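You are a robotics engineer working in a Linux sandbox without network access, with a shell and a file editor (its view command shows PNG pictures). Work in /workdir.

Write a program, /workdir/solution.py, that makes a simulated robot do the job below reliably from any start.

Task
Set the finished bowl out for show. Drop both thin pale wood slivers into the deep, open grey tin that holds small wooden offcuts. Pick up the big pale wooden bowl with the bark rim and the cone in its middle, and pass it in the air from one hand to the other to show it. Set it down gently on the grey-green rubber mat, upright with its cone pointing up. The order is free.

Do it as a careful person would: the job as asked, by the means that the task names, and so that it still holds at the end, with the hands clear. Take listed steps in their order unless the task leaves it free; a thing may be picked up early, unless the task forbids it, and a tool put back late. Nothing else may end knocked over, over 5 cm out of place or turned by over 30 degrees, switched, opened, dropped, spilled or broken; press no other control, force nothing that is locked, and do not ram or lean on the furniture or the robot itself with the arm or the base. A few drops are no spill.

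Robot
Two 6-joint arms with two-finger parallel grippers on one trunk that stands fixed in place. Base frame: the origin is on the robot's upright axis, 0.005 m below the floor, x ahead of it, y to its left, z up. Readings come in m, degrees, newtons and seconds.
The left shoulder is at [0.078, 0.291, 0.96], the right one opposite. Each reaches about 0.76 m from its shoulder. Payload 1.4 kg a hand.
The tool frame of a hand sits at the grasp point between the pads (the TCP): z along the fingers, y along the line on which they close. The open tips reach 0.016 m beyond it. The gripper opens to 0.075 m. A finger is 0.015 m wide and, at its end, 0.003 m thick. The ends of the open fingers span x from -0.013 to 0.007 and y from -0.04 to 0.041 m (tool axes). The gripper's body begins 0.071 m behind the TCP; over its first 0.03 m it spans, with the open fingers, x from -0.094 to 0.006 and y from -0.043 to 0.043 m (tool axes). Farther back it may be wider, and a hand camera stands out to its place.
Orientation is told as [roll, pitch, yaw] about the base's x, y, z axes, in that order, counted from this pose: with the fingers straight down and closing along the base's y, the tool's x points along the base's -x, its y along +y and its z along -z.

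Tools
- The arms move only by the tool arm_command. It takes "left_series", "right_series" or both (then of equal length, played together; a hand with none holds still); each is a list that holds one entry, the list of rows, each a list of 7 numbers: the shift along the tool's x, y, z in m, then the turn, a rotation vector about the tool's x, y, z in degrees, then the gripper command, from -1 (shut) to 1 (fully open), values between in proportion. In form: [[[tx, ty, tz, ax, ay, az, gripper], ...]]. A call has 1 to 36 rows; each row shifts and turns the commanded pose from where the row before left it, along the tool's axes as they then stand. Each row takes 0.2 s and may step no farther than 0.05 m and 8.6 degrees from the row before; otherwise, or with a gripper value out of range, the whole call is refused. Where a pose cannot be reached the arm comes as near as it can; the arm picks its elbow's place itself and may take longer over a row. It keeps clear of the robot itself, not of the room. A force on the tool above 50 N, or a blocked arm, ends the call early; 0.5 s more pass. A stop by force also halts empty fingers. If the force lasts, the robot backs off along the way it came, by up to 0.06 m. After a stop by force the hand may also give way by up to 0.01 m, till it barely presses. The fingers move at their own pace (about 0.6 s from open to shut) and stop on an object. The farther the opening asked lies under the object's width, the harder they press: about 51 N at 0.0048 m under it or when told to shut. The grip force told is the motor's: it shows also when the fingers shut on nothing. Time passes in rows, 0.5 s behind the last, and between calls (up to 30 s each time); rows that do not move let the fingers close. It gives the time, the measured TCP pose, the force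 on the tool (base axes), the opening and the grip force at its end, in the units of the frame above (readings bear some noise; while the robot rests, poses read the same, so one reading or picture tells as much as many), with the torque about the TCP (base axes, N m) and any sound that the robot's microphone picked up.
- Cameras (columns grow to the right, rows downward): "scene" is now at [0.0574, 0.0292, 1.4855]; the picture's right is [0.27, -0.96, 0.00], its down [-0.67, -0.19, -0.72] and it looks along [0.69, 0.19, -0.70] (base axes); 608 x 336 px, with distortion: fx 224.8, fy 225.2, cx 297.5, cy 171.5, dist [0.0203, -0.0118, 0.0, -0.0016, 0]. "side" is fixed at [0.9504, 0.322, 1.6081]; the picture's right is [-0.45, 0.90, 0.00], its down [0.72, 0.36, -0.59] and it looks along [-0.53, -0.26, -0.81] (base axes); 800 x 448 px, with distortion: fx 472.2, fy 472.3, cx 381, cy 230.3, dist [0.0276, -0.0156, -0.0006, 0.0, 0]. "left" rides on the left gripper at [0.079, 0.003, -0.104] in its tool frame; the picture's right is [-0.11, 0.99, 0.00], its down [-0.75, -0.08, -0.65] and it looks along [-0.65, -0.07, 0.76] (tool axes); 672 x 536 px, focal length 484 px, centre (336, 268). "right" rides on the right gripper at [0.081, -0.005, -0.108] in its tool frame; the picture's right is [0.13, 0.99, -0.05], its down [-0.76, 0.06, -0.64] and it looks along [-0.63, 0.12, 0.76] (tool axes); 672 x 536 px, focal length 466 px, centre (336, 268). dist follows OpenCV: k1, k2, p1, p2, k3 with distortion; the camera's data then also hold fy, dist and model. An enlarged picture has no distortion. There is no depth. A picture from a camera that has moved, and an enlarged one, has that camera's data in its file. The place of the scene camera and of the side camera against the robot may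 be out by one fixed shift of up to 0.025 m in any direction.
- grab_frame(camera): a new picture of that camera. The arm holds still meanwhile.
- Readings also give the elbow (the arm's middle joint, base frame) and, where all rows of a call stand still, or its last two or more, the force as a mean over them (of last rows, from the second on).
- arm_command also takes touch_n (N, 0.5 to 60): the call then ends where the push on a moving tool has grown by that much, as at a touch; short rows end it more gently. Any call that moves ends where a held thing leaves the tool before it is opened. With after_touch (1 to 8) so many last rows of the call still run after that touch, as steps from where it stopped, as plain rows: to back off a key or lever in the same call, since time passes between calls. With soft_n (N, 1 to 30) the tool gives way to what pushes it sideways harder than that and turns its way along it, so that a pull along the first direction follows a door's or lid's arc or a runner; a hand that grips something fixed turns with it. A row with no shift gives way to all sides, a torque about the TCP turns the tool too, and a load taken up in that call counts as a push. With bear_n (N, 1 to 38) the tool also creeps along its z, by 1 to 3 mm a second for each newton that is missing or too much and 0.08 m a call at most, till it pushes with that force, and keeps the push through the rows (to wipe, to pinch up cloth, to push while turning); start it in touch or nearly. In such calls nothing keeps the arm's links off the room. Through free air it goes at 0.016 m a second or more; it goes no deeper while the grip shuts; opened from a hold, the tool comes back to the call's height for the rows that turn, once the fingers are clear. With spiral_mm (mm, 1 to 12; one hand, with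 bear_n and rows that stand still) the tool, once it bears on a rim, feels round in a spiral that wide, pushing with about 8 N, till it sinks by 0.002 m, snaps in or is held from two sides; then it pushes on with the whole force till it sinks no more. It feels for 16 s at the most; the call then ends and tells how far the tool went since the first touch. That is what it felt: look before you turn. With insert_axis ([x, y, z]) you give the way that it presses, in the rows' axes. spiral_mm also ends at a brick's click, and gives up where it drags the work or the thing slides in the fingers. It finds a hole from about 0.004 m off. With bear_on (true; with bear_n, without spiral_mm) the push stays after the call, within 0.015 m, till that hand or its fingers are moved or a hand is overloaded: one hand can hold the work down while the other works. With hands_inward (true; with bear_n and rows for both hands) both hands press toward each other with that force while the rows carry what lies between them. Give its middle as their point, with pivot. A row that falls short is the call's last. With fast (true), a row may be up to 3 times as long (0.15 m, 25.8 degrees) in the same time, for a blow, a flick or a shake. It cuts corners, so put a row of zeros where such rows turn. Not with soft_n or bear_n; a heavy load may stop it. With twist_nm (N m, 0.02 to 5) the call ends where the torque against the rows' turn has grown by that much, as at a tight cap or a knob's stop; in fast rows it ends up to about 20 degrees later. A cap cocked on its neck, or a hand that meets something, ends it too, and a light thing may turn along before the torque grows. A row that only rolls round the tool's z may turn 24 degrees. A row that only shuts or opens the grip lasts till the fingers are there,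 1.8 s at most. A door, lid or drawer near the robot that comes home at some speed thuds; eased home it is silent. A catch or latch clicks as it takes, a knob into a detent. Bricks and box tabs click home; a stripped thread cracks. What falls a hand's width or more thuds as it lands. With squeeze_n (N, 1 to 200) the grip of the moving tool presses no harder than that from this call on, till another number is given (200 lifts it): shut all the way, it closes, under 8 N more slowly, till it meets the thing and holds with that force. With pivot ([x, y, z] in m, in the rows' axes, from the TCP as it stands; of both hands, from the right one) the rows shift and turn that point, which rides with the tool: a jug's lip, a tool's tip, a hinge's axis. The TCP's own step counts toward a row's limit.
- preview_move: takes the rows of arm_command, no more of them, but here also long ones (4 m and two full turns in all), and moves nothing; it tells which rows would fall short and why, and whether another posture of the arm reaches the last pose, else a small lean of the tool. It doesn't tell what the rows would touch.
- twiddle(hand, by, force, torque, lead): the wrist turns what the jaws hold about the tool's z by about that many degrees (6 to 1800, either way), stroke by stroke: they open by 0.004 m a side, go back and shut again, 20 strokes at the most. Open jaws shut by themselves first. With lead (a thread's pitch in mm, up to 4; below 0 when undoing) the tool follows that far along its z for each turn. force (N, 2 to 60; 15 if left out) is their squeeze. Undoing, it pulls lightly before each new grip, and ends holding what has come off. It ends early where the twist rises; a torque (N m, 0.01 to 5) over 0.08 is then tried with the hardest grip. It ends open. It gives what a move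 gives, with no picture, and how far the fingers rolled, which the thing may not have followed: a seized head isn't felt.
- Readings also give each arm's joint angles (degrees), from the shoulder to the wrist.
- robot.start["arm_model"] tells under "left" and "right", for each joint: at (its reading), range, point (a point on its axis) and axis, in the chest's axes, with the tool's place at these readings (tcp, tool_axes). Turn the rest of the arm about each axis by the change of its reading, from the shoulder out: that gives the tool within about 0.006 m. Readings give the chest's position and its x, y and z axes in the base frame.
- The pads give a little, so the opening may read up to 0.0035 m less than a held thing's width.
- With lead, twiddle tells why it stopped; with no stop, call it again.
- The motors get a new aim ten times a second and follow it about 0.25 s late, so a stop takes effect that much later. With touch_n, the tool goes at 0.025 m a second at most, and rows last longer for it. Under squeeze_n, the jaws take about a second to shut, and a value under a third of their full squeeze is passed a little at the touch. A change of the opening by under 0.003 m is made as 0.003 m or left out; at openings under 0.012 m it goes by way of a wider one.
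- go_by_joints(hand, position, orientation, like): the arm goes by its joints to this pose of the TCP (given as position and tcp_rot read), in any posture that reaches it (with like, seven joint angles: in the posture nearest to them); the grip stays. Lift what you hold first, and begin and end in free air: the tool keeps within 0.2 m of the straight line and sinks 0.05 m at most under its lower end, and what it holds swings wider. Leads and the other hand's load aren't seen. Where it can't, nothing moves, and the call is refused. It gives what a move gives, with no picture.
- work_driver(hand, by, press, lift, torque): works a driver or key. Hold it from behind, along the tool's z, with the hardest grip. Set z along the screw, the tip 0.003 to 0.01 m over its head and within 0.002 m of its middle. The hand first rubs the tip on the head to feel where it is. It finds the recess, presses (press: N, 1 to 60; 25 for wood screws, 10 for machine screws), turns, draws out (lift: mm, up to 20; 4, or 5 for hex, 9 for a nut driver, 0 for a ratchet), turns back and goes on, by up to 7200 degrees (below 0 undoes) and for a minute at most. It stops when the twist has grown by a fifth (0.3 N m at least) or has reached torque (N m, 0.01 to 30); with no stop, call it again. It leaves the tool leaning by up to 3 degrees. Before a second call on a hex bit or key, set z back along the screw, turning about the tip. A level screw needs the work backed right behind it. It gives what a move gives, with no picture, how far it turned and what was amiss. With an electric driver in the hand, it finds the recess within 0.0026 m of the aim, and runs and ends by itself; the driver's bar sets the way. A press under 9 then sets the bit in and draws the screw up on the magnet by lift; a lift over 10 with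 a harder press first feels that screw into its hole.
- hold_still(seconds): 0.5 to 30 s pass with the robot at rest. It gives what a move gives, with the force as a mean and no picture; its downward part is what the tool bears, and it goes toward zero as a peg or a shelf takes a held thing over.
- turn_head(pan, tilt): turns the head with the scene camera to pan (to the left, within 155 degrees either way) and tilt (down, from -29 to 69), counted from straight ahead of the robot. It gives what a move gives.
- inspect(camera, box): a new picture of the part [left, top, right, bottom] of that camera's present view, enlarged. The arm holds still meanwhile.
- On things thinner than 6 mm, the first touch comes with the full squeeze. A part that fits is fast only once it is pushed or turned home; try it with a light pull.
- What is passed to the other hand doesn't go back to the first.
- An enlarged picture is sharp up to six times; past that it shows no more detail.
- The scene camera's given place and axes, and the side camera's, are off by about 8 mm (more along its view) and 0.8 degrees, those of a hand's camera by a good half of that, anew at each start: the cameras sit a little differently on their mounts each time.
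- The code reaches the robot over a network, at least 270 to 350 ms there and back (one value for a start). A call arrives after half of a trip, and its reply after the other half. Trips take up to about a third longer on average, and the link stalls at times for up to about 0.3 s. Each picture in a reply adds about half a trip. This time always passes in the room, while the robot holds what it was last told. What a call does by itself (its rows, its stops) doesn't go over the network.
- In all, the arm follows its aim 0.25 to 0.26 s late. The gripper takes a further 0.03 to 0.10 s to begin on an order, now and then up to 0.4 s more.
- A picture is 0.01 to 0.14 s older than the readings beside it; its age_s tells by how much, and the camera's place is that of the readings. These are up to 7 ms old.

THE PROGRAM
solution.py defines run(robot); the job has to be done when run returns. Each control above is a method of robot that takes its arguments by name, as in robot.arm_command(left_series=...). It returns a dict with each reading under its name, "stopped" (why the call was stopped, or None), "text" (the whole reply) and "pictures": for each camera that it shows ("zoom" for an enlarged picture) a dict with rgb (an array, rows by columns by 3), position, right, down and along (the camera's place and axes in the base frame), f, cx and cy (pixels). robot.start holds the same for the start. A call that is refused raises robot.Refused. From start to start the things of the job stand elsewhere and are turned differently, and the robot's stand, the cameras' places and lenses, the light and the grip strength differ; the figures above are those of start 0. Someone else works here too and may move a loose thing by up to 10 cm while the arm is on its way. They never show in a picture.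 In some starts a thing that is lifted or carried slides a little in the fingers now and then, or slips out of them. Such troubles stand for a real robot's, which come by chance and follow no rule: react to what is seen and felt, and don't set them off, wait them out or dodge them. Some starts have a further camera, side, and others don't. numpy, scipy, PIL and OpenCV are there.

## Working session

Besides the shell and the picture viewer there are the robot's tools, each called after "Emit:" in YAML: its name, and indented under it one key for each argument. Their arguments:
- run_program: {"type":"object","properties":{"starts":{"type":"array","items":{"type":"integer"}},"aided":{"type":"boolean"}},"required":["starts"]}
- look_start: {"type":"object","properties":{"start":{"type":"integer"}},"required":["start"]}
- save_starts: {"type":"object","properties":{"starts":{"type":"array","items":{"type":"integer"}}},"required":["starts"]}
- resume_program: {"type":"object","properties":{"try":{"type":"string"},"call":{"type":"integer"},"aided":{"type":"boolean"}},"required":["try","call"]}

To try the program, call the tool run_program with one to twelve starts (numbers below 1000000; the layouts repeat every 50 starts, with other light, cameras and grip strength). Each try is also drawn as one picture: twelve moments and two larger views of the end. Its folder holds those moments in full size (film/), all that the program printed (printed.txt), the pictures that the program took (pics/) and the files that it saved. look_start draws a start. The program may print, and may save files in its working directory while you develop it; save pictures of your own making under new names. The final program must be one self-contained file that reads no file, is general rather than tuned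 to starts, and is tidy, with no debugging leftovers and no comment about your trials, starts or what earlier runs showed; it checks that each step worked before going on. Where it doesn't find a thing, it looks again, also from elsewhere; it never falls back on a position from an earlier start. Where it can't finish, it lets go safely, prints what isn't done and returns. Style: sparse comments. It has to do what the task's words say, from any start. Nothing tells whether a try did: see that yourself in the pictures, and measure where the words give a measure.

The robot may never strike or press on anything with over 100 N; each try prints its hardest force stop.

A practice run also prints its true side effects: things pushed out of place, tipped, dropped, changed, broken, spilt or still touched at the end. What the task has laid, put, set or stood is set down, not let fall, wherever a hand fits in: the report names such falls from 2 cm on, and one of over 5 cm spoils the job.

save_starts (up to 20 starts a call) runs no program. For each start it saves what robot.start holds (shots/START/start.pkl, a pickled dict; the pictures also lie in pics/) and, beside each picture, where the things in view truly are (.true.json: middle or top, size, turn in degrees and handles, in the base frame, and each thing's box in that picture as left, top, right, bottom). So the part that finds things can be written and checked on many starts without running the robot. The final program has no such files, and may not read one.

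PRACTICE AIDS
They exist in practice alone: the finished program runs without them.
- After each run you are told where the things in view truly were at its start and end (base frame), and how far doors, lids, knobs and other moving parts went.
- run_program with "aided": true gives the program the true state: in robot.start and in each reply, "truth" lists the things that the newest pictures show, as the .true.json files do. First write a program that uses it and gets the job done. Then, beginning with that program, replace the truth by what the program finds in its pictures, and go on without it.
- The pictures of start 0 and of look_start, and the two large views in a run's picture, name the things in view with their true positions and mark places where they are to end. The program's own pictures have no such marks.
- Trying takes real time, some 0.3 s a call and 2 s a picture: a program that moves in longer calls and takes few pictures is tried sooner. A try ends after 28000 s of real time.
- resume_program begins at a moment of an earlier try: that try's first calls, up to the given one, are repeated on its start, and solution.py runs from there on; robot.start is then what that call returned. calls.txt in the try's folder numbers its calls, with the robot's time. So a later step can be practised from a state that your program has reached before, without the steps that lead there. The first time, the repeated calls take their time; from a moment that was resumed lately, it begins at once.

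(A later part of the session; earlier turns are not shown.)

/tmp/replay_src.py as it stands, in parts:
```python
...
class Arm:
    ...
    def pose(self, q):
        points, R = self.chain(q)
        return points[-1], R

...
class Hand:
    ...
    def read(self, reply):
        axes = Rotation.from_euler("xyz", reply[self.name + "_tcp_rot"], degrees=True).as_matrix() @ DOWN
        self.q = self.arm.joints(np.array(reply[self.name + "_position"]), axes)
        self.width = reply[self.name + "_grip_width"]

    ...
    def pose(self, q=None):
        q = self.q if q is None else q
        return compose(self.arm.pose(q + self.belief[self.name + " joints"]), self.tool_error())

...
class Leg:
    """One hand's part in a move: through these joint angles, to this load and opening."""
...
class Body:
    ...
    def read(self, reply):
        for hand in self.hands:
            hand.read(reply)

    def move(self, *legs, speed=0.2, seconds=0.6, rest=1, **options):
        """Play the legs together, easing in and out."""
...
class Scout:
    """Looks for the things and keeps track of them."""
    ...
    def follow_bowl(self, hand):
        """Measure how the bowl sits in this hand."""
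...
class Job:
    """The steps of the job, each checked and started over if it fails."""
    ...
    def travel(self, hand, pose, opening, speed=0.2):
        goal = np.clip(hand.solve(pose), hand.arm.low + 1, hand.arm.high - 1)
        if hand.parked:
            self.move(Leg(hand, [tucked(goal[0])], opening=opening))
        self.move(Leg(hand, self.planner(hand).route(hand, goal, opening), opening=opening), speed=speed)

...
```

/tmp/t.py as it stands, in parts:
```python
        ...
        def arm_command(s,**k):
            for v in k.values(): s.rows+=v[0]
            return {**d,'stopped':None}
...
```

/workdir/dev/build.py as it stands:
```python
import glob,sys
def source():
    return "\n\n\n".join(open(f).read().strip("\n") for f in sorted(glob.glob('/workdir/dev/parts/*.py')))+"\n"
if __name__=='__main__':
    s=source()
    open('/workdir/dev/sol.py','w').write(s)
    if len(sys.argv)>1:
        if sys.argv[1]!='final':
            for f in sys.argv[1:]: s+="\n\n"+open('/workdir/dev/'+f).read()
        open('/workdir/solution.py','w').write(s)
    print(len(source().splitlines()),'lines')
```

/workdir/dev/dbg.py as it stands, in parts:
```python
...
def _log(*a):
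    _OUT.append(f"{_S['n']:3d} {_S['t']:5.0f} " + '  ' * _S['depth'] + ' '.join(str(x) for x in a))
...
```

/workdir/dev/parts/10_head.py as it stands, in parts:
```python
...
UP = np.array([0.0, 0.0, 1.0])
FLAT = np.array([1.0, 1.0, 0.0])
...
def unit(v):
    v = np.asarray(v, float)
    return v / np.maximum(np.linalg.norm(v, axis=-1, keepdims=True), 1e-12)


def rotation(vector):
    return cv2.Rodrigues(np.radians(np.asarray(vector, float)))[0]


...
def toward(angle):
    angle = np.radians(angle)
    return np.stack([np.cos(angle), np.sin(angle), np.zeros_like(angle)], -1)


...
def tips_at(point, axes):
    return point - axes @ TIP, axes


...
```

View /workdir/runs/016_start12/film.png

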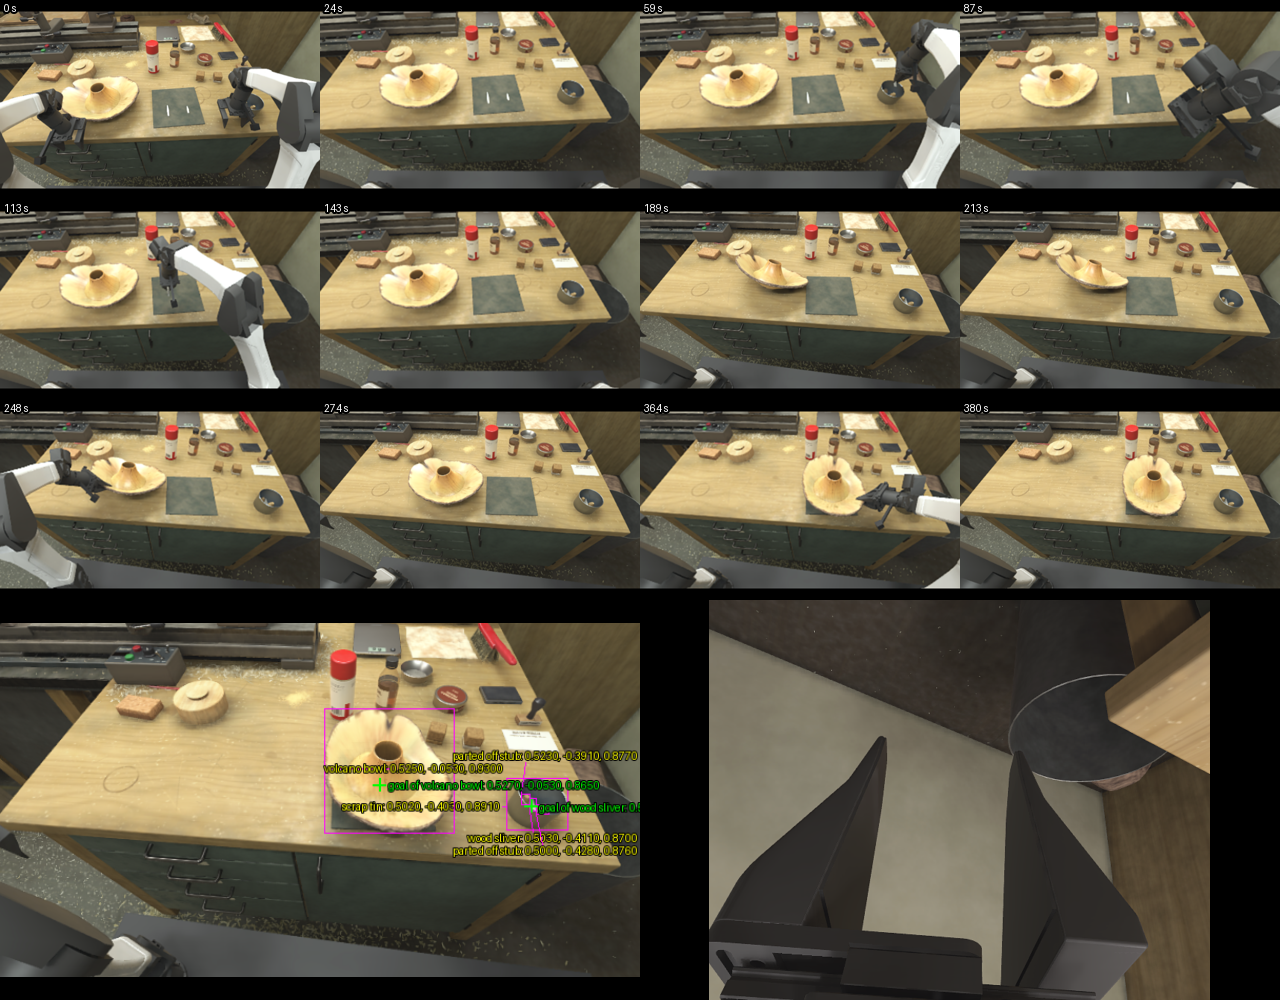

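```bash
cd /workdir/dev; cat > scen.py <<'E'
# ---- rehearsal of the recovery paths ----
_todo = set(_SCEN); _rng = np.random.default_rng(); _in = []
def _once(k):
    if k in _todo: _todo.remove(k); _log('NOTE SCENARIO', k); return True
def _lose(job, hand):
    for g, n in ((0.0, 4), (-1, 5)):
        job.body.read(job.body.robot.arm_command(**{hand.name + '_series': [[[0, 0, 0, 0, 0, 0, g]] * n]}))
_bin = Job.bin_sliver
def bin_sliver(job, hand, yaw, lean):
    b = job.bench
    if _once('A'):
        p = b.tin + rotation(UP * _rng.uniform(-25, 25)) @ unit((hand.pose()[0] - b.tin) * FLAT) * _rng.uniform(0.06, 0.13)
        job.travel(hand, tips_at(p + 0.02 * UP, hand.pose()[1]), 0); _lose(job, hand)
    elif _once('B'):
        job.belief['tin'] = job.belief['tin'] + np.append(toward(_rng.uniform(0, 360)) * _rng.uniform(0.03, 0.09), 0)
    _bin(job, hand, yaw, lean)
Job.bin_sliver = bin_sliver
_stand = Job.stand_bowl
def stand_bowl(job, hand):
    _in.append(1)
    try: _stand(job, hand)
    finally: _in.pop()
Job.stand_bowl = stand_bowl
_mm0 = Scout.mat_moved
def mat_moved(s):
    r = _mm0(s)
    if _in and 'E' not in _todo and _once('C'):
        s.belief['mat'] = s.belief['mat'] + [*(toward(_rng.uniform(-110, 110)) * _rng.uniform(0.04, 0.09)), _rng.uniform(-15, 15), 0, 0]
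    return r
Scout.mat_moved = mat_moved
_carry = Job.carry
def carry(job, hand, pose, speed=0.09, **leg):
    if not leg and speed == 0.09 and _once('E' if _in else 'D'):
        line = hand.line(pose, hand.held)
        job.move(Leg(hand, line[:1 + int(_rng.uniform(0, 1) * len(line))]), speed=speed); _lose(job, hand)
        job.scout.follow_bowl(hand)
    _carry(job, hand, pose, speed, **leg)
Job.carry = carry
E
echo "_SCEN='ABCDE'" > which.py; python build.py dbg.py which.py scen.py
```

```text
1668 lines
```

Emit:
run_program:
  starts: [24,25,27,29,30,31]
  aided: true

```text
start 24: the program ran to its end; ended at 577 s after 312 calls; force stops 0; side effects: shaving on the floor; picture: runs/017_start24/film.png
truly, at the start (base frame, m): wood sliver middle [0.495, 0.044, 0.772], turned -1.0 degrees; scrap tin middle [0.48, -0.235, 0.792], turned 146.0 degrees; wood sliver middle [0.49, -0.041, 0.772], turned -1.0 degrees; volcano bowl middle [0.509, 0.332, 0.823], turned -107.0 degrees; rubber mat top [0.521, 0.005, 0.77], turned -3.0 degrees; parted off stub middle [0.464, -0.224, 0.779], turned 146.0 degrees; parted off stub middle [0.478, -0.255, 0.78], turned 146.0 degrees; parted off stub middle [0.497, -0.227, 0.782], turned 146.0 degrees; rubber mat middle [0.521, 0.005, 0.768], turned -1.0 degrees
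truly, at the end (base frame, m): wood sliver middle [0.484, -0.24, 0.773], turned -5.0 degrees; scrap tin middle [0.48, -0.235, 0.792], turned 146.0 degrees; wood sliver middle [0.095, -0.373, 0.014], turned -65.0 degrees; volcano bowl middle [0.529, 0.042, 0.827], turned 146.0 degrees; rubber mat top [0.522, 0.006, 0.77], turned -3.0 degrees
truly, parts that move: bench cupboard door turns from 0 (shut) to 100 (open) degrees: 0 at the start, 0 to 0 on the way, 0 at the end; top drawer slides from 0 (shut) to 340 (open) mm: 0 at the start, 0 to 0 on the way, 0 at the end; second drawer slides from 0 (shut) to 340 (open) mm: 0 at the start, 0 to 0 on the way, 0 at the end
Setback: the sliver was lost on the way.
Setback: the sliver no longer lies where it lay.
Setback: the fingers did not get the sliver.
Setback: the bowl has slipped out.
Not done: only 1 of the two slivers were seen into the tin.

start 25: the program ran to its end; ended at 726 s after 414 calls; force stops 0; side effects: none; picture: runs/017_start25/film.png
truly, at the start (base frame, m): wood sliver middle [0.453, -0.102, 0.861], turned 3.0 degrees; scrap tin middle [0.604, -0.371, 0.885], turned -169.0 degrees; wood sliver middle [0.454, -0.199, 0.861], turned 3.0 degrees; volcano bowl middle [0.458, 0.242, 0.918], turned -84.0 degrees; rubber mat top [0.485, -0.145, 0.859], turned 1.0 degrees; rubber mat middle [0.485, -0.145, 0.856], turned 3.0 degrees; parted off stub middle [0.62, -0.388, 0.87], turned -169.0 degrees; glue bottle middle [0.401, 0.621, 0.94], turned -79.0 degrees; oil applicator middle [0.671, -0.207, 0.875], turned 17.0 degrees; felt wax applicator middle [0.738, -0.34, 0.875], turned 14.0 degrees; mount board show card middle [0.747, -0.462, 0.854], turned -83.0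 degrees; bench cupboard door middle [0.387, -0.181, 0.468], turned to 0.0 degrees (shut 0.0, open 100.0); polish can middle [0.721, -0.005, 0.906], turned 109.0 degrees; top drawer middle [0.535, 0.45, 0.714], slid to 0.0 (shut 0.0, open 0.386); polish cap middle [0.721, -0.005, 0.966], turned 109.0 degrees
truly, at the end (base frame, m): wood sliver middle [0.616, -0.368, 0.867], turned -16.0 degrees; scrap tin middle [0.604, -0.371, 0.885], turned -169.0 degrees; wood sliver middle [0.601, -0.364, 0.863], turned -24.0 degrees; volcano bowl middle [0.488, -0.143, 0.924], turned -129.0 degrees; rubber mat top [0.486, -0.143, 0.859], turned 0.0 degrees; glue bottle middle [0.401, 0.621, 0.94], turned -79.0 degrees
truly, parts that move: bench cupboard door turns from 0 (shut) to 100 (open) degrees: 0 at the start, 0 to 0 on the way, 0 at the end; top drawer slides from 0 (shut) to 386 (open) mm: 0 at the start, 0 to 0 on the way, 0 at the end; second drawer slides from 0 (shut) to 386 (open) mm: 0 at the start, 0 to 0 on the way, 0 at the end
Setback: the sliver was lost on the way.
Setback: the sliver no longer lies where it lay.
Setback: the sliver no longer lies where it lay.
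Setback: the bowl has slipped out.
Setback: the bowl has slipped out.
Done.

start 27: the program ran to its end; ended at 685 s after 426 calls; force stops 0; side effects: bowl mat was pushed out of place; picture: runs/017_start27/film.png
truly, at the start (base frame, m): wood sliver middle [0.477, -0.103, 0.863], turned 5.0 degrees; scrap tin middle [0.554, -0.434, 0.886], turned -13.0 degrees; wood sliver middle [0.483, -0.199, 0.863], turned 5.0 degrees; volcano bowl middle [0.446, 0.177, 0.921], turned 96.0 degrees; rubber mat top [0.512, -0.144, 0.861], turned 3.0 degrees; parted off stub middle [0.547, -0.412, 0.874], turned -13.0 degrees; rubber mat middle [0.512, -0.144, 0.858], turned 5.0 degrees; parted off stub middle [0.539, -0.45, 0.874], turned -13.0 degrees; parted off stub middle [0.576, -0.439, 0.872], turned -13.0 degrees; felt wax applicator middle [0.694, -0.278, 0.876], turned -63.0 degrees; polish cap middle [0.528, 0.489, 0.969], turned -152.0 degrees; polish can middle [0.528, 0.489, 0.909], turned -152.0 degrees; mount board show card middle [0.76, -0.392, 0.856], turned -81.0 degrees; oil applicator middle [0.779, -0.198, 0.876], turned -15.0 degrees; top drawer middle [0.536, 0.526, 0.716], slid to 0.0 (shut 0.0, open 0.387)
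truly, at the end (base frame, m): wood sliver middle [0.513, -0.209, 0.863], turned 6.0 degrees; scrap tin middle [0.554, -0.434, 0.886], turned -13.0 degrees; wood sliver middle [0.517, -0.304, 0.863], turned 4.0 degrees; volcano bowl middle [0.535, -0.253, 0.933], turned -47.0 degrees; rubber mat top [0.55, -0.26, 0.861], turned 3.0 degrees; polish cap middle [0.528, 0.489, 0.969], turned -152.0 degrees; polish can middle [0.528, 0.489, 0.909], turned -152.0 degrees; parted off stub middle [0.539, -0.45, 0.874], turned -13.0 degrees
truly, parts that move: top drawer slides from 0 (shut) to 387 (open) mm: 0 at the start, 0 to 0 on the way, 0 at the end
Setback: the bowl has slipped out.
Setback: the sliver no longer lies where it lay.
Setback: the fingers did not get the sliver.
Setback: the sliver no longer lies where it lay.
Setback: the fingers did not get the sliver.
Setback: the sliver no longer lies where it lay.
Setback: the fingers did not get the sliver.
Not done: only 0 of the two slivers were seen into the tin.

start 29: the program ran to its end; ended at 641 s after 365 calls; force stops 0; side effects: shaving on the floor; picture: runs/017_start29/film.png
truly, at the start (base frame, m): wood sliver middle [0.568, -0.066, 0.789], turned 0.0 degrees; scrap tin middle [0.509, -0.296, 0.81], turned 48.0 degrees; wood sliver middle [0.565, -0.153, 0.789], turned 0.0 degrees; volcano bowl middle [0.66, 0.189, 0.841], turned 84.0 degrees; rubber mat top [0.596, -0.106, 0.787], turned -2.0 degrees; parted off stub middle [0.489, -0.292, 0.799], turned 48.0 degrees; parted off stub middle [0.523, -0.281, 0.797], turned 48.0 degrees; parted off stub middle [0.516, -0.315, 0.8], turned 48.0 degrees; glue bottle middle [0.574, 0.446, 0.861], turned 23.0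 degrees; rubber mat middle [0.596, -0.106, 0.785], turned 0.0 degrees; polish cap middle [0.681, 0.487, 0.887], turned 161.0 degrees
truly, at the end (base frame, m): wood sliver middle [0.505, -0.301, 0.791], turned 21.0 degrees; scrap tin middle [0.509, -0.296, 0.81], turned 48.0 degrees; wood sliver middle [0.219, -0.563, 0.008], turned 137.0 degrees; volcano bowl middle [0.585, -0.105, 0.846], turned -81.0 degrees; rubber mat top [0.596, -0.105, 0.787], turned -2.0 degrees
truly, parts that move: bench cupboard door turns from 0 (shut) to 100 (open) degrees: 0 at the start, 0 to 0 on the way, 0 at the end; top drawer slides from 0 (shut) to 349 (open) mm: 0 at the start, 0 to 0 on the way, 0 at the end
Setback: the sliver was lost on the way.
Setback: the sliver no longer lies where it lay.
Setback: the sliver no longer lies where it lay.
Setback: the fingers did not get the sliver.
Setback: the bowl has slipped out.
Setback: the bowl has slipped out.
Not done: only 1 of the two slivers were seen into the tin.

start 30: the program ran to its end; ended at 507 s after 291 calls; force stops 0; side effects: none; picture: runs/017_start30/film.png
truly, at the start (base frame, m): wood sliver middle [0.442, -0.022, 0.764], turned -7.0 degrees; scrap tin middle [0.424, -0.31, 0.785], turned -35.0 degrees; wood sliver middle [0.428, -0.105, 0.764], turned -7.0 degrees; volcano bowl middle [0.532, 0.194, 0.815], turned 165.0 degrees; rubber mat top [0.463, -0.063, 0.763], turned -9.0 degrees; parted off stub middle [0.426, -0.291, 0.772], turned -35.0 degrees; parted off stub middle [0.407, -0.319, 0.774], turned -35.0 degrees; parted off stub middle [0.44, -0.322, 0.772], turned -35.0 degrees; rubber mat middle [0.463, -0.063, 0.76], turned -7.0 degrees; oil applicator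 middle [0.593, -0.256, 0.776], turned -28.0 degrees; felt wax applicator middle [0.563, -0.342, 0.776], turned -10.0 degrees
truly, at the end (base frame, m): wood sliver middle [0.429, -0.305, 0.767], turned -13.0 degrees; scrap tin middle [0.424, -0.31, 0.785], turned -35.0 degrees; wood sliver middle [0.431, -0.306, 0.763], turned 5.0 degrees; volcano bowl middle [0.49, -0.059, 0.82], turned 77.0 degrees; rubber mat top [0.464, -0.062, 0.763], turned -9.0 degrees; parted off stub middle [0.406, -0.32, 0.774], turned -35.0 degrees; parted off stub middle [0.441, -0.322, 0.772], turned -36.0 degrees; parted off stub middle [0.426, -0.288, 0.772], turned -35.0 degrees
truly, parts that move: bench cupboard door turns from 0 (shut) to 100 (open) degrees: 0 at the start, 0 to 0 on the way, 0 at the end; top drawer slides from 0 (shut) to 338 (open) mm: 0 at the start, 0 to 0 on the way, 0 at the end; second drawer slides from 0 (shut) to 338 (open) mm: 0 at the start, 0 to 0 on the way, 0 at the end; third drawer slides from 0 (shut) to 338 (open) mm: 0 at the start, 0 to 0 on the way, 0 at the end
Setback: the sliver was lost on the way.
Setback: the bowl has slipped out.
Setback: the bowl has slipped out.
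Done.

start 31: the program ran to its end; ended at 397 s after 234 calls; force stops 0; side effects: none; picture: runs/017_start31/film.png
truly, at the start (base frame, m): wood sliver middle [0.502, -0.026, 0.774], turned 8.0 degrees; scrap tin middle [0.621, -0.323, 0.795], turned -85.0 degrees; wood sliver middle [0.511, -0.112, 0.774], turned 8.0 degrees; volcano bowl middle [0.535, 0.203, 0.826], turned -173.0 degrees; rubber mat top [0.535, -0.061, 0.772], turned 6.0 degrees; rubber mat middle [0.535, -0.061, 0.77], turned 8.0 degrees; parted off stub middle [0.602, -0.315, 0.786], turned -85.0 degrees; parted off stub middle [0.637, -0.311, 0.783], turned -85.0 degrees; parted off stub middle [0.623, -0.343, 0.781], turned -85.0 degrees
truly, at the end (base frame, m): wood sliver middle [0.63, -0.326, 0.776], turned 6.0 degrees; scrap tin middle [0.621, -0.323, 0.795], turned -85.0 degrees; wood sliver middle [0.601, -0.329, 0.782], turned 13.0 degrees; volcano bowl middle [0.542, -0.012, 0.831], turned 170.0 degrees; rubber mat top [0.535, -0.059, 0.772], turned 6.0 degrees
truly, parts that move: bench cupboard door turns from 0 (shut) to 100 (open) degrees: 0 at the start, 0 to 0 on the way, 0 at the end; top drawer slides from 0 (shut) to 347 (open) mm: 0 at the start, 0 to 0 on the way, 0 at the end; second drawer slides from 0 (shut) to 347 (open) mm: 0 at the start, 0 to 0 on the way, 0 at the end
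Setback: the sliver was lost on the way.
Setback: the bowl has slipped out.
Done.
```

```bash
cd /workdir/dev; for s in 24 29; do echo == $s; grep -n "recover (the fingers did not" -B22 ../runs/017_start$s/out.txt | grep -v "fit mat\|fingers FAILED" | cut -c5-175 | sed 's/  */ /g'; done; echo == 27; grep -v " mv \|let_go" ../runs/017_start27/out.txt | head -24 | cut -c1-170| sed 's/  */ /g'
```

```text
== 24
 95 174 fit bowl scene 0.98 [513 329 -0][0.3 0.2 -0.2] true [509 332 -4] tilt 0 yaw -107.0
 97 174 fit tin scene 0.92 err [0 -4]
 99 174 find_slivers ()
101 174 slivers scene [('[463 -164 773]', 145, 37, '[1 -3 3]')]
101 174 plan_pinch -> (1.74,right,(325,25,0)) 0.2s
101 174 pick_sliver (right,([0.463 -0.164 0.773],145,0.0368),R(z-35,x145),True)
101 174 travel (right,([0.442 -0.149 0.874],R(z-35,x145)),0.034)
102 184 mv r [248 -216 1070] e [2 -2 -3] [0.0 0.6 -0.4] q [24 -20 101 78 90 -0] w33.4/0 F [0 -1 -2] 
103 188 mv r [443 -150 877] e [1 -1 3] [0.6 -0.2 0.2] q [25 26 97 43 111 57] w33.4/0 F [0 0 2] 
104 188 slivers right [('[463 -165 773]', 145, 36, '[1 -4 3]')]
105 191 mv r [462 -162 823] e [3 0 4] [0.2 -0.8 -0.4] q [23 33 100 32 111 55] w33.4/0 F [1 -0 2] 
106 191 slivers right [('[464 -165 773]', 145, 36, '[2 -4 3]')]
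107 194 mv r [462 -161 798] e [2 1 3] [0.1 -0.4 -0.2] q [23 36 101 28 111 55] w23.6/0 F [-0 0 2] 
108 196 mv r [461 -163 795] e [1 -1 0] [0.1 -0.3 -0.3] q [23 36 102 27 111 55] w23.6/0 F [0 0 2] 
109 196 slivers right []
110 199 mv r [461 -163 785] e [1 -1 8] [0.0 -0.3 -0.2] q [23 37 102 25 111 55] w23.6/0 F [-3 -1 6] 
111 203 mv r [461 -164 785] e [1 -1 8] [-0.3 -0.3 0.5] q [23 37 102 25 111 54] w2.7/26 F [-1 -0 7] 
112 206 mv r [456 -166 828] e [-4 -4 -11] [-0.8 1.2 0.3] q [23 33 99 35 111 54] w2.7/26 F [-1 -0 -2] 
112 206 recover (the fingers did not get the sliver)
== 29
115 194 fit bowl scene 0.96 [673 183 -0][0.1 -0.2 -0.2] true [660 189 -1] tilt 0 yaw 84.0
117 194 fit tin scene 0.94 err [10 -4]
119 194 find_slivers ()
121 194 slivers scene [('[515 -208 792]', 58, 37, '[12 -5 -0]')]
121 194 plan_pinch -> (0.673,right,(57.6,5,0)) 0.3s
121 194 pick_sliver (right,([0.515 -0.208 0.792],57.6,0.037),R(z58,x-122),True)
121 194 travel (right,([0.514 -0.211 0.898],R(z58,x-122)),0.034)
122 203 mv r [268 -247 1073] e [1 0 -0] [0.0 -0.2 0.2] q [15 -20 100 78 90 -0] w33.8/0 F [0 -2 -1] 
123 206 mv r [512 -211 901] e [-1 -0 4] [-0.2 -0.2 -0.3] q [15 52 48 79 87 -43] w33.8/0 F [-5 -1 -0] 
124 206 slivers right [('[514 -206 792]', 60, 38, '[11 -3 -0]')]
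125 210 mv r [517 -206 845] e [2 -1 7] [-0.0 -0.7 -0.0] q [15 52 59 66 88 -43] w33.8/0 F [-6 -2 0] 
126 210 slivers right [('[514 -205 792]', 60, 39, '[11 -2 -0]')]
127 212 mv r [518 -206 821] e [4 -2 7] [-0.1 -0.7 -0.1] q [15 55 61 62 88 -43] w23.9/0 F [-6 -3 1] 
128 214 mv r [515 -204 814] e [0 1 -0] [0.3 -0.1 -0.1] q [15 55 62 61 87 -43] w23.9/0 F [1 -0 1] 
129 214 slivers right []
130 217 mv r [515 -204 804] e [0 0 9] [0.3 -0.2 -0.1] q [15 55 63 60 87 -43] w23.9/0 F [1 -1 3] 
131 221 mv r [514 -203 804] e [-1 1 8] [0.4 0.1 -0.0] q [15 55 63 60 87 -43] w2.7/29 F [-1 0 5] 
132 224 mv r [513 -204 847] e [-2 -0 -11] [-0.0 1.7 -0.1] q [15 55 54 71 87 -43] w2.7/30 F [-0 -0 -1] 
132 224 recover (the fingers did not get the sliver)
== 27
 0 0 attempt (method)
 0 0 take_bearings ()
 0 0 clear_view ()
 4 6 fit mat scene 1.00 err [45 -26 -55]
 4 6 look_from_hands ([0.557 -0.170 0.806])
 8 20 fit mat left 0.69 err [26 -19 -23]
 8 20 fit mat right 1.00 err [12 -6 -7]
 8 20 attempt (method)
 8 20 clear_slivers ()
 8 20 survey ()
 11 20 fit bowl scene 0.97 [460 182 0][0.0 0.0 0.0] true [446 177 6] tilt 0 yaw 96.0
 13 20 fit tin scene FAILED err [172 468]
 14 20 fit tin scene 0.60 err [304 784]
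 16 20 fit mat scene 1.00 err [8 -5 -3]
 16 20 find_slivers ()
 18 20 slivers scene [('[489 -205 862]', -176, 38, '[6 -6 -1]'), ('[483 -107 862]', -176, 60, '[6 -4 -1]')]
 18 20 plan_pinch -> (inf,None,None) 0.3s
 18 20 plan_pinch -> (inf,None,None) 0.1s
 18 20 uncover ([0.489 -0.205 0.862])
 18 20 survey ()
 21 20 fit bowl scene 0.97 [457 180 0][-0.0 0.1 0.0] true [446 177 4] tilt 0 yaw 96.0
 23 20 fit tin scene 0.52 err [182 484]
 24 20 fit tin scene 0.57 err [286 776]
 26 20 fit mat scene 1.00 err [7 -4 -3]
```

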